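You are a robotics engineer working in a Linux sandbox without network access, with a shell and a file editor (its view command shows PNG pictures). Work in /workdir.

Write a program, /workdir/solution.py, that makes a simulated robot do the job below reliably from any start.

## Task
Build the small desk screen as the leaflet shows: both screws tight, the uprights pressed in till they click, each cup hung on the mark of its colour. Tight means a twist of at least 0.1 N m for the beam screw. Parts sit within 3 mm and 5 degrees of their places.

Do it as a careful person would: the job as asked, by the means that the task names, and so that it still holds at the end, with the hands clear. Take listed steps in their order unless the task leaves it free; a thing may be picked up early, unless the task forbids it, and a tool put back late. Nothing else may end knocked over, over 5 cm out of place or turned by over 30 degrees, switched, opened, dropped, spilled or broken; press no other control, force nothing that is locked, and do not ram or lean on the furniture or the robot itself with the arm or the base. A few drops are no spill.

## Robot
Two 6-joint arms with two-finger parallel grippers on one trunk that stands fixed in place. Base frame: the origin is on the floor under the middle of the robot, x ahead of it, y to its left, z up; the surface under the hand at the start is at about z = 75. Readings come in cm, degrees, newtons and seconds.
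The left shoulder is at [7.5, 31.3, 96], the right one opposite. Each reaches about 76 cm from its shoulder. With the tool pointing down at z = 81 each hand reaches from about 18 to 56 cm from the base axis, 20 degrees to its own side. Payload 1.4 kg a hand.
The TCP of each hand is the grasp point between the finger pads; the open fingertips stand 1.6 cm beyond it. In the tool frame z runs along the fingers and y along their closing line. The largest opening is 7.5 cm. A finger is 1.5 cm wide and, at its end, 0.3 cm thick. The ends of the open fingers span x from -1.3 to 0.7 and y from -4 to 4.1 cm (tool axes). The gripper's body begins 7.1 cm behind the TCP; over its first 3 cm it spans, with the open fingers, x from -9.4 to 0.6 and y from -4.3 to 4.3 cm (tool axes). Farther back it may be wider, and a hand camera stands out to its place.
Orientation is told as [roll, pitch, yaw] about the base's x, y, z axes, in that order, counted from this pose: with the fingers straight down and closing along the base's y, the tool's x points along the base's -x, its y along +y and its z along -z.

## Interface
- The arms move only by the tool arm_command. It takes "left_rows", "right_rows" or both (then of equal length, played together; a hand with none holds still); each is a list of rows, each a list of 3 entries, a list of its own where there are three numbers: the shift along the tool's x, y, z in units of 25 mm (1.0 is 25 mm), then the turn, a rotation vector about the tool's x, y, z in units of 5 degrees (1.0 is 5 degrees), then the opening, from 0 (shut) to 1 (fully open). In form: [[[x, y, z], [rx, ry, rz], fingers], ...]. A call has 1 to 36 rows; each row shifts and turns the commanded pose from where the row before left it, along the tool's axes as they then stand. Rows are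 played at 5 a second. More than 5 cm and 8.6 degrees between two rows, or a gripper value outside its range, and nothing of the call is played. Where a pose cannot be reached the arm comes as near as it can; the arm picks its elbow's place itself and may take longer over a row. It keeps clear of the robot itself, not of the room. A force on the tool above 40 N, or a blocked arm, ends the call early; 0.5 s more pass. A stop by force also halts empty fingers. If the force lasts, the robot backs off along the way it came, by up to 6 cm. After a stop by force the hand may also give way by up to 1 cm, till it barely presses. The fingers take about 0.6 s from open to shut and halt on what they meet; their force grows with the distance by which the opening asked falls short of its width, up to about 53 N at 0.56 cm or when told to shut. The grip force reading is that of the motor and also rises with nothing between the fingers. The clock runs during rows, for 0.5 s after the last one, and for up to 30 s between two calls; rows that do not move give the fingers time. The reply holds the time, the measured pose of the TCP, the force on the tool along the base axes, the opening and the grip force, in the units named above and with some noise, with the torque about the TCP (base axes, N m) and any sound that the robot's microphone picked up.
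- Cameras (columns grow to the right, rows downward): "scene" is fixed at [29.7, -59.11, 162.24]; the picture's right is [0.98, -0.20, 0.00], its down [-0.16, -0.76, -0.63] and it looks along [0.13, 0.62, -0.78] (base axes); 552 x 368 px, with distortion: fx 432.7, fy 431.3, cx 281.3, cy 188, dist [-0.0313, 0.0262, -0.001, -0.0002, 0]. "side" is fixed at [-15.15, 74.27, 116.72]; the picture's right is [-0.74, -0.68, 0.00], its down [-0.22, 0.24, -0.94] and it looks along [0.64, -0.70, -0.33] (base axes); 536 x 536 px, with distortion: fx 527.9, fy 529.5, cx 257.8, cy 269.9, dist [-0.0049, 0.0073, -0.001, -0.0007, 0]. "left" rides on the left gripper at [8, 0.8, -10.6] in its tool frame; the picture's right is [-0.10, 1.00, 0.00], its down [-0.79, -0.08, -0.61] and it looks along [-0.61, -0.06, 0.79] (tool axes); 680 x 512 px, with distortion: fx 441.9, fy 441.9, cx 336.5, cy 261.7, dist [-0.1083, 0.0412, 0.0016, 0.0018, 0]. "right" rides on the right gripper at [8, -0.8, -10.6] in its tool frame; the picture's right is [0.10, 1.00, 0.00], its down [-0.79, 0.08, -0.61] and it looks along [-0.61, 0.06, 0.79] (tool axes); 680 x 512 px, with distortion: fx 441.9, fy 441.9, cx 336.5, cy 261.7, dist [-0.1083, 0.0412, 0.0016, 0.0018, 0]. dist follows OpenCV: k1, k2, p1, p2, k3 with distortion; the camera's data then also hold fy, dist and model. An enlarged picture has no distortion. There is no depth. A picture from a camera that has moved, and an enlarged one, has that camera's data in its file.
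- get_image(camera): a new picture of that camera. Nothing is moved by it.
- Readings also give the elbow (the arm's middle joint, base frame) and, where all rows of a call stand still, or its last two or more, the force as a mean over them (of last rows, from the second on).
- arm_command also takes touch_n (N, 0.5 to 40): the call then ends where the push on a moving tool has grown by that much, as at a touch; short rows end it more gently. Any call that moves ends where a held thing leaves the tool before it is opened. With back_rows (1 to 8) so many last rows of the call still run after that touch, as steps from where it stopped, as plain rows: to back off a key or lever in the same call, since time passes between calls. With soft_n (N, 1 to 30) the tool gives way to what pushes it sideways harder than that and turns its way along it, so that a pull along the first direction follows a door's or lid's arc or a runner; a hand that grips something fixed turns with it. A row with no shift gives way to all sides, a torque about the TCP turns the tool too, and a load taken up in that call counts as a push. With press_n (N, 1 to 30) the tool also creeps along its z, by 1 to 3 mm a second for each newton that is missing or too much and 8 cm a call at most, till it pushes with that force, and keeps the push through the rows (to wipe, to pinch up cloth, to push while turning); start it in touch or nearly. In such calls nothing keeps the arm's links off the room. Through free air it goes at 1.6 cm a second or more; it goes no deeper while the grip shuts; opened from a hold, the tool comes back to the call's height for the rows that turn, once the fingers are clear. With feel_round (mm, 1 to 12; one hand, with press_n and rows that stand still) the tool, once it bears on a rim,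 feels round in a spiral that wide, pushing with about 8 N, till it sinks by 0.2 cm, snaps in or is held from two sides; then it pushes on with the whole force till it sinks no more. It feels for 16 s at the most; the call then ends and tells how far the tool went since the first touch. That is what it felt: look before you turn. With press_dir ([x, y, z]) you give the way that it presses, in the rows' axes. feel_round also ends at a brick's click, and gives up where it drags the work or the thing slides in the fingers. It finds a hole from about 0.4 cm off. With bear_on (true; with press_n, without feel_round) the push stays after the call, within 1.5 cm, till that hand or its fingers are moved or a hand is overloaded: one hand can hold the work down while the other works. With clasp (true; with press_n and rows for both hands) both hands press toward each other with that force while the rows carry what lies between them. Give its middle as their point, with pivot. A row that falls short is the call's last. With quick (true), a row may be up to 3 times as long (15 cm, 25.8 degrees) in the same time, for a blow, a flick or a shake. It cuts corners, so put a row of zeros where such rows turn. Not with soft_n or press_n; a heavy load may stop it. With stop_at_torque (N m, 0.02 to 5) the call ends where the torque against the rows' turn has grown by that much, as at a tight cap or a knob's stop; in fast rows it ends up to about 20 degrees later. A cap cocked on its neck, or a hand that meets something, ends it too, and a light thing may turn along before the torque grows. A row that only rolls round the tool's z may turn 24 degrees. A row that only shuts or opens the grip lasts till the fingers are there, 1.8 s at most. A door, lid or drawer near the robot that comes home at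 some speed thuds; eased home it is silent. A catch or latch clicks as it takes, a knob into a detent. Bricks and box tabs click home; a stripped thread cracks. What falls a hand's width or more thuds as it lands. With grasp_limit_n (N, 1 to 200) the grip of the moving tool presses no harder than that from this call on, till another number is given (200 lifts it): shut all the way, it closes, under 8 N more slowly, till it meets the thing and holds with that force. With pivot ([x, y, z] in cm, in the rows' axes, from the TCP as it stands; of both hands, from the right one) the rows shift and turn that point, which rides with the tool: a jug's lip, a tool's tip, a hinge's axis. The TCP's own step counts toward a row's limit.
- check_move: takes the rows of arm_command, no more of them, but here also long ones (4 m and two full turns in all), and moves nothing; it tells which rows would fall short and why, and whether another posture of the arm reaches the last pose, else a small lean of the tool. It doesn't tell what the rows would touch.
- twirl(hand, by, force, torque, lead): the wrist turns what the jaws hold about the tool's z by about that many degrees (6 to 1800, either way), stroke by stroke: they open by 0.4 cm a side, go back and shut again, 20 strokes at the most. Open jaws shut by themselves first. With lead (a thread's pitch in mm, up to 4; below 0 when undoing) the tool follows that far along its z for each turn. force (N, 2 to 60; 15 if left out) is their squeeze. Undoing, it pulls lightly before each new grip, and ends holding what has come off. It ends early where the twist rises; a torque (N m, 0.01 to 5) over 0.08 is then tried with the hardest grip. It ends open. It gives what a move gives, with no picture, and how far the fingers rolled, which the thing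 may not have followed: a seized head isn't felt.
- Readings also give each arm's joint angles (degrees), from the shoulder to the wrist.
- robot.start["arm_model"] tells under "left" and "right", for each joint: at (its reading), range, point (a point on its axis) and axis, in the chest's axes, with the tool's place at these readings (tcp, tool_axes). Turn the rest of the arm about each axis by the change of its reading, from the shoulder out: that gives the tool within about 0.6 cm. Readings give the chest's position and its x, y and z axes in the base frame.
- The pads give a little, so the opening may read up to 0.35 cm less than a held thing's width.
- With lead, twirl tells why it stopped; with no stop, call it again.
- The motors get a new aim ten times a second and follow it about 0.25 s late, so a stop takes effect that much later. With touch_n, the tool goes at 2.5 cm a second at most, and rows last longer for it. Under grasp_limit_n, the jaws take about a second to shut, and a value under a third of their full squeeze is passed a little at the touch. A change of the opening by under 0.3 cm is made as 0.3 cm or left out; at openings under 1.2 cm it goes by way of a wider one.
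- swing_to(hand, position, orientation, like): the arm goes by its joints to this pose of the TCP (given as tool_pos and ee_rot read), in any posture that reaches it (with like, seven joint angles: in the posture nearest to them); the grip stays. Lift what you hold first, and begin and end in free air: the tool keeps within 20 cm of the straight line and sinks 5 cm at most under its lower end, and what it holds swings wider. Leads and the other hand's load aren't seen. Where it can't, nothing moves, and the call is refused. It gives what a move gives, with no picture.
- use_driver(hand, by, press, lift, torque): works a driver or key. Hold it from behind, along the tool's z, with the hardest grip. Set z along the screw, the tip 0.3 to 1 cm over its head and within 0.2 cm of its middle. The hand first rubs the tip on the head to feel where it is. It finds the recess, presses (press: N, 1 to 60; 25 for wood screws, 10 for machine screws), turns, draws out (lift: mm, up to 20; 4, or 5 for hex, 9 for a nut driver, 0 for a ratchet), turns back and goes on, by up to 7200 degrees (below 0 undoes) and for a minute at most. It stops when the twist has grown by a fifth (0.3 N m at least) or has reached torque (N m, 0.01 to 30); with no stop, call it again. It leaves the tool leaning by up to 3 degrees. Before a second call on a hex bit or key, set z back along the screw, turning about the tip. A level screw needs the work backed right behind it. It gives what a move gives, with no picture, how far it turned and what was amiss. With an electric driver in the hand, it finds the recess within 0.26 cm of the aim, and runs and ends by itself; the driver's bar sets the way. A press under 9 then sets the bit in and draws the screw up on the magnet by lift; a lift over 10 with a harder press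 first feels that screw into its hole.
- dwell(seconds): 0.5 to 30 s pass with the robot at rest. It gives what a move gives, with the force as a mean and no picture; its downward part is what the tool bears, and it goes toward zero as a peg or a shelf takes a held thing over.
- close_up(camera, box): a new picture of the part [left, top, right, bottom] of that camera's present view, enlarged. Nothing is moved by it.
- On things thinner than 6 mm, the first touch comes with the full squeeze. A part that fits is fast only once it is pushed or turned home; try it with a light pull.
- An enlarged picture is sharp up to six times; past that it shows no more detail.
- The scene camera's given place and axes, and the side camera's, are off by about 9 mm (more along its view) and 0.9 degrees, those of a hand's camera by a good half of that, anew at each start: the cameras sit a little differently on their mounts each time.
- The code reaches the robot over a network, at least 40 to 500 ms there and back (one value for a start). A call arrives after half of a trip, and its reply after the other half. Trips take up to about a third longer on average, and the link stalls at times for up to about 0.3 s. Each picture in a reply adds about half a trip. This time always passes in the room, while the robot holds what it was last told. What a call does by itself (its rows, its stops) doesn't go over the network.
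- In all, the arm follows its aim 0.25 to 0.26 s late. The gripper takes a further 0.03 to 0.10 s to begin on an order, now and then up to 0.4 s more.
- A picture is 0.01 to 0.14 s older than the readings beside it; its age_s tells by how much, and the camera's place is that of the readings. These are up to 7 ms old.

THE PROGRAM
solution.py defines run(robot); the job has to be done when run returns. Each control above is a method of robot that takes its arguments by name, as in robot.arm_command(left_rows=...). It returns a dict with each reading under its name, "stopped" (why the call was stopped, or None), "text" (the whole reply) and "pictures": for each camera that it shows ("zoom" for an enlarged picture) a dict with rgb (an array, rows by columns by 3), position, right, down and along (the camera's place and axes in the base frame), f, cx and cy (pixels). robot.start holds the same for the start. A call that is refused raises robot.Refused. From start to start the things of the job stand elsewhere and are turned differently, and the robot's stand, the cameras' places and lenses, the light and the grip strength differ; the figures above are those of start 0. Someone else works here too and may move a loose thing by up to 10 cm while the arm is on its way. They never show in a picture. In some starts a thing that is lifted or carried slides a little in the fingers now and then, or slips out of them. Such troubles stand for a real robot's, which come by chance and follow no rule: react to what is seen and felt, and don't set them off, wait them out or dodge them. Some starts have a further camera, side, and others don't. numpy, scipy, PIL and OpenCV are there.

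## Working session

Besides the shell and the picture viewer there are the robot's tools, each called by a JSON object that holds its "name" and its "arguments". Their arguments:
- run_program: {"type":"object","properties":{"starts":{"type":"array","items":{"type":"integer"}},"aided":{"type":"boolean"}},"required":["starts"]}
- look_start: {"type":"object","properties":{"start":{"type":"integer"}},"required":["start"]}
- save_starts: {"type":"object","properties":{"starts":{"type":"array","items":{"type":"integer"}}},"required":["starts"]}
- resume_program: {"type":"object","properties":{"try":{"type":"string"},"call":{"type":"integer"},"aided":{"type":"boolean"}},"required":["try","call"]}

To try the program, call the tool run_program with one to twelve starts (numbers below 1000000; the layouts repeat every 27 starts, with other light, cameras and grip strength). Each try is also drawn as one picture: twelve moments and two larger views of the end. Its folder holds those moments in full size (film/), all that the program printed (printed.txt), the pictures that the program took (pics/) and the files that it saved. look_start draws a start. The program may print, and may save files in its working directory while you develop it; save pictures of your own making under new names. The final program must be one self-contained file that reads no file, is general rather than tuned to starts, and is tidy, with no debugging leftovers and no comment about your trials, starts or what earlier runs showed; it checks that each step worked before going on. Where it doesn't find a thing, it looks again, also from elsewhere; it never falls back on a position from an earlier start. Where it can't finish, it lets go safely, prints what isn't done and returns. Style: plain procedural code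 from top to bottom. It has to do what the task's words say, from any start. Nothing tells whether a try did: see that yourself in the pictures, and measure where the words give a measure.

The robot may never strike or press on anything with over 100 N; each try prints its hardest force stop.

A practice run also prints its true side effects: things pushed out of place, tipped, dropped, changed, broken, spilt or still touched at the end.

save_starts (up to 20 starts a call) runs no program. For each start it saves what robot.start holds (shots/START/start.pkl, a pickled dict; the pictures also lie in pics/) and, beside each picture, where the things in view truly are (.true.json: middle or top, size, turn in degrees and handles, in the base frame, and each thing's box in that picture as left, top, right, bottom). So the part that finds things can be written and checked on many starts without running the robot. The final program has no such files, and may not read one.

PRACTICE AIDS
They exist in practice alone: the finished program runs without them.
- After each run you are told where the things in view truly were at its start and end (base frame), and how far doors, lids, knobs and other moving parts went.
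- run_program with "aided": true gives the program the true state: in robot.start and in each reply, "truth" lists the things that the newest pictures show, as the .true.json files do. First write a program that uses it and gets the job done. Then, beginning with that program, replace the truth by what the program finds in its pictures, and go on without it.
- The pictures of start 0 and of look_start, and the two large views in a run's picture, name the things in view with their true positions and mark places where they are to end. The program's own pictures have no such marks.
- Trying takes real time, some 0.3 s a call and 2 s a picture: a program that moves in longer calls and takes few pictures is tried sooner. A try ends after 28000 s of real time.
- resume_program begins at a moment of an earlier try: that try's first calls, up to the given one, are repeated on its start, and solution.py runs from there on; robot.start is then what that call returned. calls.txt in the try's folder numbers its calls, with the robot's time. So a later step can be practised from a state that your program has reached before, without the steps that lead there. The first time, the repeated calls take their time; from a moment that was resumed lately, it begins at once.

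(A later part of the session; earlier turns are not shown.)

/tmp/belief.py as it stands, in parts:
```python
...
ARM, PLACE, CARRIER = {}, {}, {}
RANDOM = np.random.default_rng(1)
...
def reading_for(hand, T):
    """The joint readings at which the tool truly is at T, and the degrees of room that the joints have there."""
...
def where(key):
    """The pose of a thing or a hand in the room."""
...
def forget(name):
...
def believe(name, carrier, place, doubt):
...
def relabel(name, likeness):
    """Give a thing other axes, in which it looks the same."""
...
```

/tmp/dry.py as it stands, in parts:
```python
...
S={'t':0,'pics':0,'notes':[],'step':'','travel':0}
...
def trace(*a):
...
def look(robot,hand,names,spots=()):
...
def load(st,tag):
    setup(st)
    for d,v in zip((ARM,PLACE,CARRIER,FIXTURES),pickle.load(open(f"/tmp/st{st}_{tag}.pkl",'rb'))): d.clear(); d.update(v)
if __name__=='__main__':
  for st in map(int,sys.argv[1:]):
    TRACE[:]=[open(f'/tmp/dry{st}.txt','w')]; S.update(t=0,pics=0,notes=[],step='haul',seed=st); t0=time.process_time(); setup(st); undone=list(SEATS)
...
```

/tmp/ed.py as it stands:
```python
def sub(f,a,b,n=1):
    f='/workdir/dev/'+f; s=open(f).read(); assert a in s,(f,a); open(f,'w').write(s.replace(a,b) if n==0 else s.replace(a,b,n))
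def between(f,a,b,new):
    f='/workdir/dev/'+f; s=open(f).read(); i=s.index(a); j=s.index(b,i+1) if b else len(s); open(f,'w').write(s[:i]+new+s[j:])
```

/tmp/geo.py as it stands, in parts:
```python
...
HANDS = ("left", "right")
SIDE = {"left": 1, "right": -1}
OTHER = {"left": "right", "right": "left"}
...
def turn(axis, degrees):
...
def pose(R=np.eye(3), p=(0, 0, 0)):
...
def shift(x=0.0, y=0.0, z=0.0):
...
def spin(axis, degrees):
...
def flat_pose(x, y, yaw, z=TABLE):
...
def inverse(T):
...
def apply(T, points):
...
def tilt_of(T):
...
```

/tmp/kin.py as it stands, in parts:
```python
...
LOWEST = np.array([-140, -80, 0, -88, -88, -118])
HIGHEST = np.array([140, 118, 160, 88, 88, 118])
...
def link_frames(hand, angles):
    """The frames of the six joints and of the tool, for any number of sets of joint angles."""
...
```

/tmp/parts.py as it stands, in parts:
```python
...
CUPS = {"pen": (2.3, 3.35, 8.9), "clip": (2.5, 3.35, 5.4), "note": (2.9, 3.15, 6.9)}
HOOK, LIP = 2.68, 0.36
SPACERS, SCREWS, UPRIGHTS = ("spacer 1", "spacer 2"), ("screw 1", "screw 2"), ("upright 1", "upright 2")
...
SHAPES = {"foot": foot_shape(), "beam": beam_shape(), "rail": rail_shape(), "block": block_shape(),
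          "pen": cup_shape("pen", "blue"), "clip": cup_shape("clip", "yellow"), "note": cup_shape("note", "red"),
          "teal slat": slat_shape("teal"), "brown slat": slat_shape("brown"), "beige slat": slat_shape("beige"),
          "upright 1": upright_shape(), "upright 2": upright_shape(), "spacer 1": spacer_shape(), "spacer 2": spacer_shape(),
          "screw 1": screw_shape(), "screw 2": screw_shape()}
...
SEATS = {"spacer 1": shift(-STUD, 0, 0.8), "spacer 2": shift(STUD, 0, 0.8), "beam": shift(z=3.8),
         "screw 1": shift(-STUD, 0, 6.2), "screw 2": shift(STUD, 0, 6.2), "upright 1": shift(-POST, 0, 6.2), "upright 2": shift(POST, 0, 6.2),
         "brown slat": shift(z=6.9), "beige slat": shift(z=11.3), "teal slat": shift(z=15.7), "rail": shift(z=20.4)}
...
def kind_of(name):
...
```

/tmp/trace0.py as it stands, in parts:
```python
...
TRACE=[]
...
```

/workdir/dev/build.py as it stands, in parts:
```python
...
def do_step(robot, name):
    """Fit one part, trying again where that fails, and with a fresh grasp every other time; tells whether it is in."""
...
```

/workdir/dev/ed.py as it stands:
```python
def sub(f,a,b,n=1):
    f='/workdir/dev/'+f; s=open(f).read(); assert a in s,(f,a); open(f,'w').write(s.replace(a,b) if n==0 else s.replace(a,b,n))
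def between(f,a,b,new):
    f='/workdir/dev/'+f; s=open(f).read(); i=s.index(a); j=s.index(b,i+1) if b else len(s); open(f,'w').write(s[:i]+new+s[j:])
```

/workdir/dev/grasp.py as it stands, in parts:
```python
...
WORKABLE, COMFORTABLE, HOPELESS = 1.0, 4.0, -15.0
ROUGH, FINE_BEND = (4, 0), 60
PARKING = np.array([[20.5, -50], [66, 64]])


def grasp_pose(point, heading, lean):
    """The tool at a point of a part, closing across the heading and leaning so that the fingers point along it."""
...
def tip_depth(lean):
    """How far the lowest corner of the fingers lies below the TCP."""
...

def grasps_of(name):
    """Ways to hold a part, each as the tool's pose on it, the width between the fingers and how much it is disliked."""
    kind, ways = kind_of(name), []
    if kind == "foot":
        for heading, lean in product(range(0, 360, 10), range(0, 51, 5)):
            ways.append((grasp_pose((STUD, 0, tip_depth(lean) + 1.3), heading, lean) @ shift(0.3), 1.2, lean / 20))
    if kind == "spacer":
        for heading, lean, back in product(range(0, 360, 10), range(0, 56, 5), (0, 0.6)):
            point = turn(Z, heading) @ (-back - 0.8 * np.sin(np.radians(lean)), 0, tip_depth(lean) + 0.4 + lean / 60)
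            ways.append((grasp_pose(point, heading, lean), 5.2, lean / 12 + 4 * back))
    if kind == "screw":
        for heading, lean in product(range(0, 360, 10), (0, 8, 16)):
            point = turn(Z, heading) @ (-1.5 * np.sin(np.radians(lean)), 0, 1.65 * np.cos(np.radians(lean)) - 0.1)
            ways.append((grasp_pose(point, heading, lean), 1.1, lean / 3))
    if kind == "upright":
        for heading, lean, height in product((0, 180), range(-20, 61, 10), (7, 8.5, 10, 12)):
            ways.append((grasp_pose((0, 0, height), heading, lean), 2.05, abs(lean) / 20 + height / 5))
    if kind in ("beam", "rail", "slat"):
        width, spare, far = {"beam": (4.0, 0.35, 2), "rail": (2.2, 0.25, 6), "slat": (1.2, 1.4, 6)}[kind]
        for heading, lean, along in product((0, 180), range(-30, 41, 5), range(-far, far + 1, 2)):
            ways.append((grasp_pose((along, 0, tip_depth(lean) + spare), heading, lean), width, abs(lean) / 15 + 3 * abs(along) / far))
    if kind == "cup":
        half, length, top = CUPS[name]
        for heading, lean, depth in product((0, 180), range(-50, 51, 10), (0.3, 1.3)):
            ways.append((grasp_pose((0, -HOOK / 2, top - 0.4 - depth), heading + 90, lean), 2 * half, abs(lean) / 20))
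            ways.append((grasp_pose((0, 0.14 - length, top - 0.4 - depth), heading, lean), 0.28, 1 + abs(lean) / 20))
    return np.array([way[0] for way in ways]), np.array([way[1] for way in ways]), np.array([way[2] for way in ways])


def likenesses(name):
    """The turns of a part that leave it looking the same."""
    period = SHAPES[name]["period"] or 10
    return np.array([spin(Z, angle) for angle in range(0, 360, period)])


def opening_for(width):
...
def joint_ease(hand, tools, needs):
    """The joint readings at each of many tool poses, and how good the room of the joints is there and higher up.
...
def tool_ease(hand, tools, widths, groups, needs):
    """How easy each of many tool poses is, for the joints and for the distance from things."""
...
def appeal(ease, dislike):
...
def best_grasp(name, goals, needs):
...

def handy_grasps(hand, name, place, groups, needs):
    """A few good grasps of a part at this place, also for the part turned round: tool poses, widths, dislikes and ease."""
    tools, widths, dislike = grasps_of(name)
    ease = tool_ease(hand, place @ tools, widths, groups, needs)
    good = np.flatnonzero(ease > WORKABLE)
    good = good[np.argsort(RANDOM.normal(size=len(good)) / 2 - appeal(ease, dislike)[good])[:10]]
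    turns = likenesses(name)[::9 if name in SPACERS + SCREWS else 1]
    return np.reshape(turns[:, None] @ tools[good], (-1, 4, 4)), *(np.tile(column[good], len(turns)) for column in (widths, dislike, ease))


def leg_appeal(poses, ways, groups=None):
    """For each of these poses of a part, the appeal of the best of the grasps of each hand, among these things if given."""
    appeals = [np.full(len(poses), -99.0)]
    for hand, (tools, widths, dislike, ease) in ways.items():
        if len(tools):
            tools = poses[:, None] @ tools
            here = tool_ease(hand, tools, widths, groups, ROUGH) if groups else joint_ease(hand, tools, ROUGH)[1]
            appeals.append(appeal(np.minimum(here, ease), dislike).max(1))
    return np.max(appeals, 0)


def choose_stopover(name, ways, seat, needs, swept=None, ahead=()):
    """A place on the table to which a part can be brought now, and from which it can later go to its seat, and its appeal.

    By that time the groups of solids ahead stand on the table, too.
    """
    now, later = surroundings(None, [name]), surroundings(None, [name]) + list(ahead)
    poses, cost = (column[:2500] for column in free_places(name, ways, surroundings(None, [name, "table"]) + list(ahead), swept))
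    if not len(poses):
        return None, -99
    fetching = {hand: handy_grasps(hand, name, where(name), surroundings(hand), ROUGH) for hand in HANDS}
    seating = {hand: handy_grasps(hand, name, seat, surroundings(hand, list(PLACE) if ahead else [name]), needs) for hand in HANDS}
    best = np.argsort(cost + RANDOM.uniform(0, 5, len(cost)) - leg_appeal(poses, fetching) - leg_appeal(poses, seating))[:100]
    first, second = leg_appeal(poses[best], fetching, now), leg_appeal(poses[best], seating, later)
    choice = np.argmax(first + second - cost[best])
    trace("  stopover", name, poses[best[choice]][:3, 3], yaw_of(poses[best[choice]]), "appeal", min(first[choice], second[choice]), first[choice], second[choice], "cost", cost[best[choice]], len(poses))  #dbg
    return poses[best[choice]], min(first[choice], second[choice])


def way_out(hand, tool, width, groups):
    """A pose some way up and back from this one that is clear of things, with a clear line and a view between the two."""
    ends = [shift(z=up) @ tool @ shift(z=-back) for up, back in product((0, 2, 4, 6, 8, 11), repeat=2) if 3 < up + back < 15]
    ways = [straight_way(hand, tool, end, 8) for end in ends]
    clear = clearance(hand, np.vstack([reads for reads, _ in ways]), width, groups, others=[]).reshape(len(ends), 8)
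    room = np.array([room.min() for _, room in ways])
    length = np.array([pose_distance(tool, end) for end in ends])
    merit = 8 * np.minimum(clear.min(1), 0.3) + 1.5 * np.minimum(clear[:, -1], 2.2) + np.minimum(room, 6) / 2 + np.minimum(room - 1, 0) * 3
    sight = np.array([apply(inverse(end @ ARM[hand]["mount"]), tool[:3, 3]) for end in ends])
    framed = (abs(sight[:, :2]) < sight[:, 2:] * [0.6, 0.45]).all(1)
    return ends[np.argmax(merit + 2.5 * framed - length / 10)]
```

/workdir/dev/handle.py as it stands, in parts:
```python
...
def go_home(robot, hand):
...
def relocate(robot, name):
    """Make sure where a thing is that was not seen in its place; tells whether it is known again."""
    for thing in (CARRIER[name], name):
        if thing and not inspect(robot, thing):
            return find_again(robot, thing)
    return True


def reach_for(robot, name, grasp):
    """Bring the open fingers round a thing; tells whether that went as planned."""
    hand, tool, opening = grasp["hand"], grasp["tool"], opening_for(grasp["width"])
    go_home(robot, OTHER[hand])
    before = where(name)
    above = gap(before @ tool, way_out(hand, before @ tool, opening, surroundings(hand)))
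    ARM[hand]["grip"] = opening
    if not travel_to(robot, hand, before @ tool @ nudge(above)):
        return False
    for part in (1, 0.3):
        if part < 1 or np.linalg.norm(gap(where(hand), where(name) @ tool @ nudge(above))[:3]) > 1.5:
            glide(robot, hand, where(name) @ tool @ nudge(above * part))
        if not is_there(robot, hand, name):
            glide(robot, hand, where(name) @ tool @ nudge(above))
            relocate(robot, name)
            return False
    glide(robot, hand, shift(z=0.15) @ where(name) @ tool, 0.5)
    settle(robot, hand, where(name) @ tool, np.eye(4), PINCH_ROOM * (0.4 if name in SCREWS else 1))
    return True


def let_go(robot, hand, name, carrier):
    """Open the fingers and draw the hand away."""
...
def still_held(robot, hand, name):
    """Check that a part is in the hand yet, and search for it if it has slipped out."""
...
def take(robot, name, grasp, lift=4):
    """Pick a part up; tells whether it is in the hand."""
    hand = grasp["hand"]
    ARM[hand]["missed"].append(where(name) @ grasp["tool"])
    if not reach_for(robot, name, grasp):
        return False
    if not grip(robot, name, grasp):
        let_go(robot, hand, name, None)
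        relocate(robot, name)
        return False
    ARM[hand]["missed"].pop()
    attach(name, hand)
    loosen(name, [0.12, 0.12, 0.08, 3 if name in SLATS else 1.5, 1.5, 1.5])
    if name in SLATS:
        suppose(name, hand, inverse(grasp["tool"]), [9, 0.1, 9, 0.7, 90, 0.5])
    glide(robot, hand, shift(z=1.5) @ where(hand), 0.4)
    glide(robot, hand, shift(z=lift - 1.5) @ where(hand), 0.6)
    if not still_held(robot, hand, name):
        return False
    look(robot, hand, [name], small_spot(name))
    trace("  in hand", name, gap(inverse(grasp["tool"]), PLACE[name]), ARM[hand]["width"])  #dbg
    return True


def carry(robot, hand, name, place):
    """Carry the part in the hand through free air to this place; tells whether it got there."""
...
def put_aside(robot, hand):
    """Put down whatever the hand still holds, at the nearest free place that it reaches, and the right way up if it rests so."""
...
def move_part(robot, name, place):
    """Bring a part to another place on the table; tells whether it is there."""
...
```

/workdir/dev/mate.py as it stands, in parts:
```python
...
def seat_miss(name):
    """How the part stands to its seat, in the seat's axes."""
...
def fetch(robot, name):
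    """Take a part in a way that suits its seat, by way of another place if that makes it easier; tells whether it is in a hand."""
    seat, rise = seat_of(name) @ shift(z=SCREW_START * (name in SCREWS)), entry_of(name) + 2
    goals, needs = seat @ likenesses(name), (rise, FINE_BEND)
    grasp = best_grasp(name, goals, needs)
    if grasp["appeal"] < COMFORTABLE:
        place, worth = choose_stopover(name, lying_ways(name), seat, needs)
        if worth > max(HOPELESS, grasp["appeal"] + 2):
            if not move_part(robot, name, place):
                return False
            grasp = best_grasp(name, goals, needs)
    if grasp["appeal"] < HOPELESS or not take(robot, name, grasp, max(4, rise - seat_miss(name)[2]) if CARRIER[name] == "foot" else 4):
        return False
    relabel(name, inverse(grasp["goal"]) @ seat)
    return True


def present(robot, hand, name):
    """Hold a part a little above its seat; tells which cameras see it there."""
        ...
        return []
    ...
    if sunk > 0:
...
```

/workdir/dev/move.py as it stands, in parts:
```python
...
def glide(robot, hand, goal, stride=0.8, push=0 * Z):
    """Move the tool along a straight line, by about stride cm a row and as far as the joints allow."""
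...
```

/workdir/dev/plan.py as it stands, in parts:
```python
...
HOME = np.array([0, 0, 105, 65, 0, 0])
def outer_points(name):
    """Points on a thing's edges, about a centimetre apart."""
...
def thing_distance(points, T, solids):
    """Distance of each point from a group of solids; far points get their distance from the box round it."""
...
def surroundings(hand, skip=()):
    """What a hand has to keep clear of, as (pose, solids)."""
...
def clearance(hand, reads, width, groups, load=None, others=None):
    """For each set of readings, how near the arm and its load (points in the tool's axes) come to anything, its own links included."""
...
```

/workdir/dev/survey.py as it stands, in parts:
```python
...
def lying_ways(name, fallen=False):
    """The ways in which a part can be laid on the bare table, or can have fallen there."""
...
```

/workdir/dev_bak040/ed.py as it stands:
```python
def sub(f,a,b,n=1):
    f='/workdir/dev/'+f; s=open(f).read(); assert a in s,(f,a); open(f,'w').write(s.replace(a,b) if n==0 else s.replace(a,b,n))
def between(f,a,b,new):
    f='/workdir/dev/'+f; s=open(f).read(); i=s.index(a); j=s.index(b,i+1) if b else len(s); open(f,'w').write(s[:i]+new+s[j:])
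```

```bash
cd /workdir/dev; PYTHONPATH=. python3 - <<'E'
import ed
ed.sub('grasp.py','''def grasps_of(name):''','''def has_fallen(name):
    return tilt_of(where(name)) > 20


def body_of(name):
    """Two opposite corners of the plain block by which a part can be pinched."""
    if name in CUPS:
        half, length, top = CUPS[name]
        return (-half, -length, 0), (half, length - HOOK, top - 0.4)
    return ((-1.39, -1.05, 0), (1.39, 1.05, 14)) if name in UPRIGHTS else SHAPES[name]["solids"][0][:2]


def rescue_grasps(name):
    """Ways to pinch a fallen part from above, across each of its level sides that fits between the fingers."""
    turns = [spin(X, 90), spin(X, -90), spin(X, 180), spin(Y, 90), spin(Y, -90)]
    level = max(turns, key=lambda T: T[2, :3] @ where(name)[2, :3])
    corners, ways = apply(level, body_of(name)), []
    size = np.ptp(corners, axis=0)
    for heading, lean, along in product(range(0, 360, 90), range(-50, 51, 10), (-1, -0.5, 0, 0.5, 1)):
        length, width, _ = abs(turn(Z, heading) @ size)
        height = max(tip_depth(lean) + 0.25, size[2] / 2 + 0.3) - size[2] / 2
        point = corners.mean(0) + turn(Z, heading) @ (along * min(length / 4, 3), 0, height)
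        if width < 6:
            ways.append((inverse(level) @ grasp_pose(point, heading, lean), round(width, 2), 2 + abs(lean) / 30 + abs(along)))
    return ways


def grasps_of(name):''')
ed.sub('grasp.py','''    kind, ways = kind_of(name), []
    if kind == "foot":''','''    kind, ways = kind_of(name), rescue_grasps(name) if has_fallen(name) else []
    if kind == "foot":''')
ed.between('grasp.py','def handy_grasps','def leg_appeal','''def handy_grasps(hand, name, place, groups, needs, turns):
    """Some good grasps of a part at this place, the more varied if it has fallen, and the same for each of its turns.

    They are given as tool poses, widths, dislikes and ease.
    """
    tools, widths, dislike = grasps_of(name)
    ease = tool_ease(hand, place @ tools, widths, groups, needs)
    good, count = np.flatnonzero(ease > WORKABLE), 40 if has_fallen(name) else 10
    good = good[np.argsort(RANDOM.normal(size=len(good)) * count / 20 - appeal(ease, dislike)[good])[:count]]
    return np.reshape(turns[:, None] @ tools[good], (-1, 4, 4)), *(np.tile(column[good], len(turns)) for column in (widths, dislike, ease))


''')
ed.sub('grasp.py','''    fetching = {hand: handy_grasps(hand, name, where(name), surroundings(hand), ROUGH) for hand in HANDS}
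    seating = {hand: handy_grasps(hand, name, seat, surroundings(hand, list(PLACE) if ahead else [name]), needs) for hand in HANDS}
''','''    turns = likenesses(name, 90)
    fetching = {hand: handy_grasps(hand, name, where(name), surroundings(hand), ROUGH, turns) for hand in HANDS}
    seating = {hand: handy_grasps(hand, name, seat, surroundings(hand, list(PLACE) if ahead else [name]), needs, turns) for hand in HANDS}
''')
ed.sub('grasp.py','''def likenesses(name):
    """The turns of a part that leave it looking the same."""
    period = SHAPES[name]["period"] or 10
    return np.array([spin(Z, angle) for angle in range(0, 360, period)])''','''def likenesses(name, step=10):
    """The turns of a part that leave it looking the same; a round one is turned by steps."""
    return np.array([spin(Z, angle) for angle in range(0, 360, SHAPES[name]["period"] or step)])''')
ed.sub('grasp.py','''def way_out(hand, tool, width, groups):''','''def meeting_clearance(name, meeting, grasps):
    """How near the arms come to things and to each other while both have their fingers round a part at this pose."""
    reads = {grasp["hand"]: reading_for(grasp["hand"], meeting @ grasp["tool"])[0] for grasp in grasps}
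    nearest = []
    for hand, tool, width in ((grasp["hand"], grasp["tool"], opening_for(grasp["width"])) for grasp in grasps):
        load = apply(inverse(tool), outer_points(name))
        nearest += [clearance(hand, reads[hand][None], width, surroundings(hand, [name]), load, [])[0] - 2.5,
                    clearance(hand, reads[hand][None], width, [(meeting, SHAPES[name]["solids"])], None, [reads[OTHER[hand]]])[0]]
    return min(nearest)


def choose_meeting(giver, name, seat, needs, count=30000):
    """How a hand can lift a fallen part and pass it to the other, which takes it as the seat demands.

    Gives the two grasps, the first with the part's pose in the air as its goal, or None.
    """
    taker, turns = OTHER[giver], likenesses(name, 90)
    ways = {giver: handy_grasps(giver, name, where(name), surroundings(giver), ROUGH, turns[:1]),
            taker: handy_grasps(taker, name, seat, surroundings(taker, [name]), needs, turns)}
    if not all(len(way[0]) for way in ways.values()):
        return None
    poses = np.zeros((count, 4, 4)) + np.eye(4)
    poses[:, :3, :3], poses[:, :3, 3] = Rotation.random(count, RANDOM).as_matrix(), RANDOM.uniform(*MEETING, (count, 3))
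    picks = {hand: RANDOM.integers(len(ways[hand][0]), size=count) for hand in ways}
    tools = {hand: ways[hand][0][picks[hand]] for hand in ways}
    appeals = np.min([leg_appeal_of(hand, poses @ tools[hand], *(column[picks[hand]] for column in ways[hand][2:])) for hand in ways], 0)
    apart = np.linalg.norm((tools[giver] - tools[taker])[:, :3, 3], axis=1) > 2.5
    for k in [k for k in np.argsort(poses[:, 2, 3] / 10 - appeals) if apart[k] and appeals[k] > HOPELESS][:150]:
        goals = {giver: poses[k], taker: seat @ inverse(turns[picks[taker][k] * len(turns) // len(ways[taker][0])])}
        grasps = [{"hand": hand, "tool": tools[hand][k], "width": ways[hand][1][picks[hand][k]], "goal": goals[hand], "appeal": appeals[k]} for hand in ways]
        if meeting_clearance(name, poses[k], grasps) > 0.1:
            trace("  meeting", giver, name, poses[k][:3, 3], appeals[k], [(grasp["tool"][:3, 3], grasp["width"]) for grasp in grasps])  #dbg
            return grasps
    return None


def way_out(hand, tool, width, groups):''')
ed.sub('grasp.py','''    appeals = np.min([leg_appeal_of(hand, poses @ tools[hand], *(column[picks[hand]] for column in ways[hand][2:])) for hand in ways], 0)
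''','''    ease = np.min([np.minimum(joint_ease(hand, poses @ tools[hand], ROUGH)[1], ways[hand][3][picks[hand]]) for hand in ways], 0)
    appeals = appeal(ease, sum(ways[hand][2][picks[hand]] for hand in ways) / 2)
''')
ed.sub('grasp.py','''PARKING = np.array([[20.5, -50], [66, 64]])
''','''PARKING = np.array([[20.5, -50], [66, 64]])
MEETING = np.array([[26, -25, 84], [56, 25, 112]])
''')
ed.sub('grasp.py','''width, groups, others=[]).reshape(len(ends), 8)''','''width, groups).reshape(len(ends), 8)''')
ed.sub('handle.py','''    go_home(robot, OTHER[hand])
    before = where(name)''','''    if CARRIER[name] != OTHER[hand]:
        go_home(robot, OTHER[hand])
    before = where(name)''')
ed.sub('handle.py','''    for thing in (CARRIER[name], name):
        if thing and not inspect''','''    if CARRIER[name] in HANDS:
        return still_held(robot, CARRIER[name], name)
    for thing in (CARRIER[name], name):
        if thing and not inspect''')
ed.sub('handle.py','''    """Pick a part up; tells whether it is in the hand."""
    hand = grasp["hand"]
''','''    """Pick a part up, or take it from the other hand; tells whether it is in the hand."""
    hand, giver = grasp["hand"], CARRIER[name]
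''')
ed.sub('handle.py','''    glide(robot, hand, shift(z=1.5) @ where(hand), 0.4)
    glide(robot, hand, shift(z=lift - 1.5) @ where(hand), 0.6)
''','''    if giver in HANDS:
        let_go(robot, giver, name, hand)
        go_home(robot, giver)
    else:
        glide(robot, hand, shift(z=1.5) @ where(hand), 0.4)
        glide(robot, hand, shift(z=lift - 1.5) @ where(hand), 0.6)
''')
open('/workdir/dev/handle.py','a').write('''

def pass_over(robot, name, seat, needs):
    """Lift a fallen part with one hand and take it from there with the other; gives that hand's grasp if it worked."""
    plans = [plan for plan in (choose_meeting(hand, name, seat, needs) for hand in HANDS) if plan]
    if not plans:
        return None
    giving, taking = max(plans, key=lambda plan: plan[0]["appeal"])
    if take(robot, name, giving) and carry(robot, giving["hand"], name, giving["goal"]):
        look(robot, giving["hand"], [name])
        for _ in range(2):
            if CARRIER.get(name) == giving["hand"] and take(robot, name, taking):
                return taking
    put_aside(robot, giving["hand"])
    return None
''')
ed.between('mate.py','    if grasp["appeal"] < COMFORTABLE:\n        place','def present','''    if grasp["appeal"] < COMFORTABLE and name not in SCREWS + UPRIGHTS:
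        place, worth = choose_stopover(name, lying_ways(name), seat, needs)
        if worth > max(HOPELESS, grasp["appeal"] + 2):
            if not move_part(robot, name, place):
                return False
            grasp = best_grasp(name, goals, needs)
    if grasp["appeal"] < HOPELESS:
        grasp = pass_over(robot, name, seat, needs) if has_fallen(name) else None
    elif not take(robot, name, grasp, max(4, rise - seat_miss(name)[2]) if CARRIER[name] == "foot" else 4):
        return False
    if grasp:
        relabel(name, inverse(grasp["goal"]) @ seat)
    return bool(grasp)


''')
E
cat > t58.py <<'E'
"""dry test of recovery: t58.py layout name nways reps"""
import sys
args=sys.argv[1:]; sys.argv=['x']
exec(open('/workdir/dev/dry.py').read().split("if __name__")[0])
rng=np.random.default_rng(int(args[0]))
for name in args[2:]:
    name=name.replace('_',' ')
    for wi in range(7):
      for rep in range(int(args[1])):
        load(int(args[0]),'done'); TRACE[:]=[open(f'/tmp/t58_{name[:4]}_{wi}.txt','w')]; S.update(t=0,pics=0,notes=[],step=name,seed=99)
        ways=lying_ways(name,True)
        if wi>=len(ways) or tilt_of(ways[wi])<20: continue
        order=list(SEATS); k=order.index(name)
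        for h in HANDS: ARM[h]['read']=HOME+[35*SIDE[h],0,0,0,0,0]
        for i,n in enumerate(order):
            if i<k and CARRIER[n]!='foot': believe(n,'foot',SEATS[n],np.full(6,.05))
            if i>k and CARRIER[n]=='foot': forget(n)
        forget(name)
        for _ in range(500):
            T=flat_pose(rng.uniform(27,58),rng.uniform(-35,40),rng.uniform(-180,180),0)@ways[wi]
            if min(thing_distance(apply(T,outer_points(name)),*g).min() for g in surroundings(None,['table']))>0.8: break
        believe(name,None,T,np.full(6,.05)); t0=time.process_time()
        ok=do_step(None,name)
        tr=open(TRACE[0].name).read() if not TRACE[0].flush() else ''
        print(name,wi,T[:2,3],'OK' if ok else 'FAILED','meet' if '  meeting' in tr else '',f"t{S['t']:.0f} cpu{time.process_time()-t0:.0f}",' '.join(S['notes'])[:170],flush=True)
E
(OMP_NUM_THREADS=1 timeout 550 python3 t58.py 1 1 pen clip note > /tmp/a.txt 2>&1 &) ; OMP_NUM_THREADS=1 timeout 550 python3 t58.py 1 2 beam brown_slat rail upright_1 spacer_2 > /tmp/b.txt 2>&1; cat /tmp/a.txt /tmp/b.txt
```

```text
Traceback (most recent call last):
  File "/workdir/dev/t58.py", line 23, in <module>
    ok=do_step(None,name)
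  File "sol", line 2577, in do_step
  File "sol", line 2533, in put
  File "sol", line 2280, in fetch
  File "sol", line 1704, in best_grasp
  File "sol", line 1704, in <genexpr>
  File "sol", line 1691, in choose_grasp
KeyError: 'missed'
Traceback (most recent call last):
  File "/workdir/dev/t58.py", line 23, in <module>
    ok=do_step(None,name)
  File "sol", line 2577, in do_step
  File "sol", line 2533, in put
  File "sol", line 2280, in fetch
  File "sol", line 1704, in best_grasp
  File "sol", line 1704, in <genexpr>
  File "sol", line 1691, in choose_grasp
KeyError: 'missed'
```

```bash
cd /workdir/dev; python3 - <<'E'
s=open('dry.py').read()
s=s.replace("d.clear(); d.update(v)\n","d.clear(); d.update(v)\n    for h in HANDS: ARM[h].update(missed=[],refused=[])\n")
open('dry.py','w').write(s)
E
(OMP_NUM_THREADS=1 timeout 550 python3 t58.py 1 1 pen clip note > /tmp/a.txt 2>&1 &) ; OMP_NUM_THREADS=1 timeout 550 python3 t58.py 1 2 beam brown_slat rail upright_1 spacer_2 > /tmp/b.txt 2>&1; cat /tmp/a.txt /tmp/b.txt; wc -l /workdir/solution.py
```

```text
pen 1 [52.7 -4.3] OK meet t132 cpu9 so pen[ 31 -27]e-43.7
pen 2 [56.8 19.4] OK meet t140 cpu6 so pen[51 54]e-60.2
pen 3 [ 35.6 -23. ] OK  t139 cpu11 so pen[ 35 -23]e2.8
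pen 4 [ 43.  -26.3] OK  t148 cpu16 so pen[ 33 -19]e6.5 pen:m.8 pen:m.8
clip 1 [ 45.4 -15.5] OK meet t134 cpu17 so clip[ 41 -23]e-51.2 FAIL clip so clip[ 25 -42]e-52.7
clip 2 [ 51.4 -20.6] OK meet t141 cpu8 so clip[ 48 -21]e-52.0
clip 3 [ 32.9 -28.9] OK  t134 cpu9 so clip[ 34 -25]e4.5
clip 4 [ 35.5 -34.5] OK  t146 cpu8 so clip[ 36 -24]e6.0
clip 5 [54.7 -3.3] OK meet t134 cpu8 so clip[50 -6]e-51.9
note 1 [ 48.4 -21.6] OK  t144 cpu13 so note[ 46 -20]e5.5
note 2 [ 27.2 -15.3] OK  t145 cpu10 so note[ 37 -14]e4.2
note 3 [ 29.3 -15.7] OK  t97 cpu5 note:touch right -0.8 note:touch right -0.7
note 4 [ 48.6 -25.3] OK  t147 cpu10 so note[ 48 -24]e0.8 [noe r1]
note 5 [ 30.4 -19.8] OK  t143 cpu8 so note[ 28 -23]e4.5 note:touch right -0.8 note:touch right -0.7
beam 1 [ 32.9 -28.9] OK meet t122 cpu10 so beam[ 36 -18]e-52.2
beam 1 [ 57.9 -16.8] FAILED  t0 cpu8 so beam[ 45 -10]e-99.0 FAIL beam so beam[ 45 -11]e-99.0 FAIL beam so beam[ 42 -13]e-99.0 FAIL beam so beam[ 43 -10]e-99.0 FAIL beam so beam[45 -9]e-99.0 FAIL beam so beam
brown slat 0 [ 36.7 -11.5] OK meet t156 cpu23 so brown[47 -9]e-54.1 FAIL brown slat so brown[45 -9]e-53.9 FAIL brown slat so brown[44 -8]e-53.4 FAIL brown slat so brown[50 -9]e-53.2 FAIL brown slat so brown[46 -4]e-5
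brown slat 0 [ 42.1 -19. ] OK meet t144 cpu24 so brown[ 42 -18]e-53.4 FAIL brown slat so brown[ 40 -16]e-51.8 FAIL brown slat so brown[ 42 -16]e-52.1 FAIL brown slat so brown[ 43 -15]e-52.7 [brt r0] [brt l0]
rail 1 [ 49.2 -14.3] OK meet t130 cpu12 so rail[ 47 -10]e-52.9
rail 1 [ 35.9 -27.7] OK meet t117 cpu13 so rail[ 41 -15]e-55.1
rail 2 [ 46.  -16.2] OK meet t134 cpu15 so rail[ 41 -26]e-51.3 FAIL rail so rail[45 -7]e-54.1 FAIL rail so rail[45 -8]e-52.5 FAIL rail so rail[47 -8]e-53.5 [ral r-1] [ral l-1]
rail 2 [42.6 34.8] OK meet t125 cpu8 so rail[ 40 -15]e-53.4
rail 3 [ 41.7 -12.8] OK meet t129 cpu8 so rail[ 42 -12]e-99.0
rail 3 [ 38.4 -16.1] OK meet t125 cpu6 so rail[42 -9]e-54.1
upright 1 0 [ 38.2 -13.3] OK meet t128 cpu9 
upright 1 0 [ 40.4 -14.5] OK meet t125 cpu8 
upright 1 1 [ 28.1 -31.6] OK meet t133 cpu8 [up1 r-5] [up1 l-5]
upright 1 1 [ 29.4 -24.6] OK meet t130 cpu6 
spacer 2 1 [ 51.8 -10. ] OK  t90 cpu14 so space[48 -6]e1.1 [sp2 l2]
spacer 2 1 [51.5 -6. ] FAILED  t0 cpu72 so space[45 -9]e-50.2 FAIL spacer 2 so space[49 -7]e-53.2 FAIL spacer 2 so space[ 46 -11]e-50.6 FAIL spacer 2 so space[52 -6]e-53.9 FAIL spacer 2 so space[52 -9]e-50.0 FA
2617 /workdir/solution.py
```

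```bash
cd /workdir/dev; grep -v "look\|there" /tmp/t58_note_3.txt | cut -c1-170 | head -30; grep "grasp\|stopover" /tmp/t58_spac_1.txt | cut -c1-190 | head -8
```

```text
  grasp left note appeal -425.32 -193.99 -121.62 at [0.30 -1.34 1.62] lean 80.00 3.62 elbow (71.74 71.87)
  grasp right note appeal 4.50 8.00 8.00 at [0.00 -3.01 6.20] lean 50.00 0.28 elbow (123.63 116.84)
  travel right [-18.52 31.29 121.77 45.66 35.89 -60.80] corners 2
  gripped note 0.18 0.28 [0.00 -0.00 0.00 0.00 0.00 0.00]
  in hand note [0.00 -0.00 0.00 -0.00 0.00 0.00] 0.18
  way 8 0 7 5.92
  travel right [65.63 -4.61 115.72 22.59 -23.11 -21.87] corners 4
TOUCH right -0.76
  viewpoint left [30.81 -3.11 97.10] 30 [28.36 20.17 104.51] 2.32 1.00
  travel left [-6.67 33.66 114.77 72.83 -74.60 28.08] corners 2
  watch right note (0.00 1.00 1.00) [0.00 -2.00 2.90 0.00 -0.00 -0.00] sd [1.07 1.55 0.71 1.99 2.40 2.58]
  watch left note (1.00 1.00 1.00) [0.00 -2.00 2.90 0.00 -0.00 -0.00] sd [1.07 1.55 0.71 1.99 2.40 2.58]
TOUCH right -0.65
  watch right note (0.00 1.00 1.00) [0.01 0.00 1.80 0.00 -0.00 -0.00] sd [1.09 1.55 0.72 1.95 2.46 2.59]
  watch left note (1.00 1.00 1.00) [0.01 0.00 1.80 0.00 -0.00 -0.00] sd [1.09 1.55 0.72 1.95 2.46 2.59]
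  watch right note (0.00 1.00 1.00) [0.00 0.00 1.10 0.00 -0.00 -0.00] sd [1.09 1.55 0.72 1.96 2.46 2.59]
  watch left note (1.00 1.00 1.00) [0.00 0.00 1.10 0.00 -0.00 -0.00] sd [1.09 1.55 0.72 1.96 2.46 2.59]
ENTER note 0 1.50 [0.00 0.00 1.10] [0.00 0.00 1.10 0.00 -0.00 -0.00]
LOWER [0.00 0.00 0.40 0.00 -0.00 -0.00]
  watch right note (0.00 1.00 1.00) [0.00 0.00 0.40 0.00 -0.00 -0.00] sd [1.10 1.56 0.72 1.97 2.50 2.60]
  watch left note (1.00 1.00 1.00) [0.00 0.00 0.40 0.00 -0.00 -0.00] sd [1.10 1.56 0.72 1.97 2.50 2.60]
  watch right note (0.00 1.00 1.00) [0.00 0.00 0.05 0.00 -0.00 -0.00] sd [1.10 1.56 0.72 1.97 2.50 2.60]
  watch left note (1.00 1.00 1.00) [0.00 0.00 0.05 0.00 -0.00 -0.00] sd [1.10 1.56 0.72 1.97 2.50 2.60]
  travel left [35.00 0.00 105.00 65.00 0.00 0.00] corners 2
  way 8 0 5 0.00
  travel right [-35.00 0.00 105.00 65.00 0.00 0.00] corners 3
  viewpoint left [30.80 -3.12 95.81] 30 [28.49 15.39 109.00] 0.35 1.00
  way 8 1 4 0.00
  travel left [-10.85 15.07 118.67 48.73 -65.21 65.69] corners 3
  watch left note (1.00 1.00 1.00) [0.00 0.00 0.01 0.00 0.00 0.00] sd [0.27 0.15 0.27 1.31 0.95 0.96]
  grasp left spacer 2 appeal -58.67 8.00 -10.34 at [-1.30 0.30 1.50] lean 90.00 3.00 elbow (107.74 115.34)
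  grasp right spacer 2 appeal -81.38 7.84 -22.02 at [0.00 0.30 1.50] lean 90.00 3.00 elbow (102.57 109.54)
  stopover spacer 2 [45.42 -9.02 77.60] -69.68 appeal -50.16 4.60 -50.16 cost 0.23 2500
  grasp left spacer 2 appeal -58.67 8.00 -10.34 at [-1.30 0.30 1.50] lean 90.00 3.00 elbow (107.74 115.34)
  grasp right spacer 2 appeal -81.38 7.84 -22.02 at [0.00 0.30 1.50] lean 90.00 3.00 elbow (102.57 109.54)
  stopover spacer 2 [49.08 -7.30 75.00] 144.06 appeal -53.21 -53.21 8.00 cost 0.09 2500
  grasp left spacer 2 appeal -58.67 8.00 -10.34 at [-1.30 0.30 1.50] lean 90.00 3.00 elbow (107.74 115.34)
  grasp right spacer 2 appeal -81.38 7.84 -22.02 at [0.00 0.30 1.50] lean 90.00 3.00 elbow (102.57 109.54)
```

```bash
cd /workdir/dev; PYTHONPATH=. python3 - <<'E'
import ed
ed.sub('grasp.py','''            here = tool_ease(hand, tools, widths, groups, ROUGH) if groups else joint_ease(hand, tools, ROUGH)[1]
''','''            too_flat = tools[..., 2, 2] > -0.55
            here = tool_ease(hand, tools, widths, groups, ROUGH) if groups else joint_ease(hand, tools, ROUGH)[1] - 30 * too_flat
''')
ed.between('grasp.py','    poses = np.zeros((count, 4, 4)) + np.eye(4)\n    poses[:, :3, :3], poses','    ease = np.min([np.minimum(joint_ease','''    reads = np.c_[SIDE[giver] * RANDOM.uniform(-70, 0, count), RANDOM.uniform(LOWEST + 12, HIGHEST - 12, (count, 6))[:, 1:]]
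    held = link_frames(giver, reads)[6]
    held = held[((held[:, :3, 3] > MEETING[0]) & (held[:, :3, 3] < MEETING[1])).all(1)].repeat(5, 0)
    picks = {hand: RANDOM.integers(len(ways[hand][0]), size=len(held)) for hand in ways}
    tools = {hand: ways[hand][0][picks[hand]] for hand in ways}
    poses = held @ np.linalg.inv(tools[giver])
''')
ed.sub('grasp.py','needs, count=30000):','needs, count=60000):')
ed.sub('grasp.py','''    for k in [k for k in np.argsort(poses[:, 2, 3] / 10 - appeals)''','''    trace("  meetings", len(poses), (appeals > HOPELESS).sum(), (apart & (appeals > 0)).sum())  #dbg
    for k in [k for k in np.argsort(poses[:, 2, 3] / 10 - appeals)''')
E
(OMP_NUM_THREADS=1 timeout 550 python3 t58.py 1 1 pen clip note > /tmp/a.txt 2>&1 &) ; OMP_NUM_THREADS=1 timeout 550 python3 t58.py 1 2 beam brown_slat rail upright_1 spacer_2 > /tmp/b.txt 2>&1; cat /tmp/a.txt /tmp/b.txt; grep -h meeting /tmp/t58_{beam,brow,rail,upri}*.txt | cut -c1-170
```

```text
pen 1 [52.7 -4.3] OK meet t148 cpu12 so pen[ 31 -27]e-43.7 [pen l1] [pen r1]
pen 2 [56.8 19.4] OK meet t151 cpu10 so pen[55 50]e-70.1
pen 3 [ 35.6 -23. ] OK  t139 cpu10 so pen[ 37 -25]e2.8
pen 4 [ 43.  -26.3] OK  t145 cpu8 so pen[ 37 -16]e6.5
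clip 1 [ 45.4 -15.5] OK meet t138 cpu23 so clip[ 34 -18]e-52.9 FAIL clip so clip[ 28 -39]e-51.2 FAIL clip so clip[ 39 -24]e-54.1 clip:touch left -0.5 clip:touch right -0.4
clip 2 [ 51.4 -20.6] OK  t157 cpu12 so clip[ 46 -10]e1.8 [clp r2]
clip 3 [ 32.9 -28.9] OK  t135 cpu11 so clip[ 32 -28]e4.5
clip 4 [ 35.5 -34.5] OK  t150 cpu10 so clip[ 46 -16]e6.2
clip 5 [54.7 -3.3] OK meet t135 cpu9 so clip[ 33 -21]e-51.6
note 1 [ 48.4 -21.6] OK  t143 cpu14 so note[ 47 -26]e5.5
note 2 [ 27.2 -15.3] OK  t143 cpu12 so note[ 33 -21]e4.2
note 3 [ 29.3 -15.7] OK  t96 cpu3 note:touch right -0.8 note:touch right -0.7
note 4 [ 48.6 -25.3] OK  t142 cpu12 so note[ 51 -26]e0.8 [noe r1]
note 5 [ 30.4 -19.8] OK meet t137 cpu9 so note[ 36 -27]e-43.4
beam 1 [ 32.9 -28.9] FAILED meet t0 cpu21 so beam[ 36 -18]e-52.2 FAIL beam so beam[ 45 -14]e-51.0 FAIL beam so beam[ 38 -21]e-50.2 FAIL beam so beam[ 42 -16]e-52.4 FAIL beam so beam[ 37 -16]e-53.0 FAIL beam so be
beam 1 [ 57.9 -16.8] FAILED  t0 cpu8 so beam[ 45 -11]e-99.0 FAIL beam so beam[ 44 -11]e-99.0 FAIL beam so beam[ 44 -12]e-99.0 FAIL beam so beam[ 41 -10]e-99.0 FAIL beam so beam[ 44 -11]e-99.0 FAIL beam so be
brown slat 0 [ 36.7 -11.5] OK meet t149 cpu11 so brown[46 -4]e-51.8 [brt r1] [brt l1]
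brown slat 0 [ 42.1 -19. ] FAILED meet t0 cpu24 so brown[ 48 -12]e-52.9 FAIL brown slat so brown[ 44 -15]e-53.0 FAIL brown slat so brown[ 46 -16]e-52.1 FAIL brown slat so brown[ 43 -15]e-52.6 FAIL brown slat so brown[ 
rail 1 [ 49.2 -14.3] OK meet t121 cpu18 so rail[ 46 -14]e-52.0 FAIL rail so rail[45 -7]e-52.8 FAIL rail so rail[ 43 -14]e-52.2
rail 1 [ 35.9 -27.7] OK meet t120 cpu41 so rail[ 38 -20]e-54.1 FAIL rail so rail[ 39 -16]e-52.6 FAIL rail so rail[ 36 -17]e-52.8 FAIL rail so rail[ 37 -17]e-53.9 FAIL rail so rail[ 42 -11]e-52.4 FAIL rail so ra
rail 2 [ 46.  -16.2] FAILED meet t0 cpu19 so rail[42 -8]e-54.2 FAIL rail so rail[ 48 -10]e-53.8 FAIL rail so rail[44 -7]e-54.0 FAIL rail so rail[46 -7]e-53.0 FAIL rail so rail[44 -8]e-53.3 FAIL rail so rail[ 42 -
rail 2 [42.6 34.8] OK meet t130 cpu20 so rail[44 54]e-55.4 FAIL rail so rail[25 44]e-53.8 FAIL rail so rail[ 41 -13]e-55.7
rail 3 [ 41.7 -12.8] OK meet t124 cpu11 so rail[ 41 -12]e-99.0 FAIL rail so rail[ 42 -14]e-99.0
rail 3 [ 38.4 -16.1] OK meet t122 cpu10 so rail[ 40 -16]e-99.0
upright 1 0 [ 38.2 -13.3] OK meet t125 cpu8 
upright 1 0 [ 40.4 -14.5] OK meet t131 cpu10 
upright 1 1 [ 28.1 -31.6] OK meet t130 cpu8 
upright 1 1 [ 29.4 -24.6] OK meet t128 cpu7 
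spacer 2 1 [ 51.8 -10. ] OK  t94 cpu17 so space[48 -9]e1.1 [sp2 l2]
spacer 2 1 [51.5 -6. ] FAILED meet t0 cpu71 so space[ 42 -14]e-50.8 FAIL spacer 2 so space[ 42 -11]e-50.3 FAIL spacer 2 so space[ 35 -16]e-50.3 FAIL spacer 2 so space[ 36 -17]e-51.1 FAIL spacer 2 so space[ 34 -21]e
  meetings 25820 3953 1589
  meetings 25580 4102 1624
  meetings 25370 4078 1589
  meetings 24950 3935 1580
  meetings 25185 4073 1585
  meetings 25380 4121 1629
  meetings 24980 582 40
  meetings 25230 1902 786
  meetings 26085 519 41
  meetings 25745 2047 781
  meetings 24540 562 46
  meetings 25190 1866 835
  meetings 25405 558 51
  meetings 24750 1993 795
  meetings 25625 561 44
  meetings 25645 1894 733
  meetings 25320 601 46
  meetings 24350 1898 770
  meeting right rail [33.83 -6.42 102.37] 3.71 (([1.50 0.90 0.70] 1.40) ([-6.00 0.00 1.98] 2.20))
  meetings 25065 3878 2199
  meetings 25440 3791 2118
  meetings 25890 4157 2278
  meeting left rail [50.21 -16.87 92.45] 5.17 (([-3.00 -0.80 0.70] 1.40) ([2.00 0.00 2.05] 2.20))
  meetings 25320 630 354
  meeting right rail [43.95 -8.14 108.26] 3.96 (([0.00 0.00 -0.60] 2.20) ([-6.00 0.00 1.98] 2.20))
  meetings 25160 1317 403
  meeting right upright 1 [45.36 4.12 87.58] 4.55 (([0.00 0.85 4.00] 2.78) ([0.00 0.00 7.00] 2.05))
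  meetings 25710 2105 548
  meeting left upright 1 [38.99 5.84 89.72] 2.75 (([-0.66 -0.00 8.50] 2.10) ([0.00 0.00 12.00] 2.05))
  meetings 25545 2068 676
  meeting right upright 1 [29.90 -8.08 88.85] 4.53 (([-0.61 0.00 7.00] 2.10) ([0.00 0.00 12.00] 2.05))
```

```bash
cd /workdir/dev; sed -n '/^def meeting_clearance/,/^def way_out/p' grasp.py
```

```text
def meeting_clearance(name, meeting, grasps):
    """How near the arms come to things and to each other while both have their fingers round a part at this pose."""
    reads = {grasp["hand"]: reading_for(grasp["hand"], meeting @ grasp["tool"])[0] for grasp in grasps}
    nearest = []
    for hand, tool, width in ((grasp["hand"], grasp["tool"], opening_for(grasp["width"])) for grasp in grasps):
        load = apply(inverse(tool), outer_points(name))
        nearest += [clearance(hand, reads[hand][None], width, surroundings(hand, [name]), load, [])[0] - 2.5,
                    clearance(hand, reads[hand][None], width, [(meeting, SHAPES[name]["solids"])], None, [reads[OTHER[hand]]])[0]]
    return min(nearest)


def choose_meeting(giver, name, seat, needs, count=60000):
    """How a hand can lift a fallen part and pass it to the other, which takes it as the seat demands.

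    Gives the two grasps, the first with the part's pose in the air as its goal, or None.
    """
    taker, turns = OTHER[giver], likenesses(name, 90)
    ways = {giver: handy_grasps(giver, name, where(name), surroundings(giver), ROUGH, turns[:1]),
            taker: handy_grasps(taker, name, seat, surroundings(taker, [name]), needs, turns)}
    if not all(len(way[0]) for way in ways.values()):
        return None
    reads = np.c_[SIDE[giver] * RANDOM.uniform(-70, 0, count), RANDOM.uniform(LOWEST + 12, HIGHEST - 12, (count, 6))[:, 1:]]
    held = link_frames(giver, reads)[6]
    held = held[((held[:, :3, 3] > MEETING[0]) & (held[:, :3, 3] < MEETING[1])).all(1)].repeat(5, 0)
    picks = {hand: RANDOM.integers(len(ways[hand][0]), size=len(held)) for hand in ways}
    tools = {hand: ways[hand][0][picks[hand]] for hand in ways}
    poses = held @ np.linalg.inv(tools[giver])
    ease = np.min([np.minimum(joint_ease(hand, poses @ tools[hand], ROUGH)[1], ways[hand][3][picks[hand]]) for hand in ways], 0)
    appeals = appeal(ease, sum(ways[hand][2][picks[hand]] for hand in ways) / 2)
    apart = np.linalg.norm((tools[giver] - tools[taker])[:, :3, 3], axis=1) > 2.5
    trace("  meetings", len(poses), (appeals > HOPELESS).sum(), (apart & (appeals > 0)).sum())  #dbg
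    for k in [k for k in np.argsort(poses[:, 2, 3] / 10 - appeals) if apart[k] and appeals[k] > HOPELESS][:150]:
        goals = {giver: poses[k], taker: seat @ inverse(turns[picks[taker][k] * len(turns) // len(ways[taker][0])])}
        grasps = [{"hand": hand, "tool": tools[hand][k], "width": ways[hand][1][picks[hand][k]], "goal": goals[hand], "appeal": appeals[k]} for hand in ways]
        if meeting_clearance(name, poses[k], grasps) > 0.1:
            trace("  meeting", giver, name, poses[k][:3, 3], appeals[k], [(grasp["tool"][:3, 3], grasp["width"]) for grasp in grasps])  #dbg
            return grasps
    return None


def way_out(hand, tool, width, groups):
```

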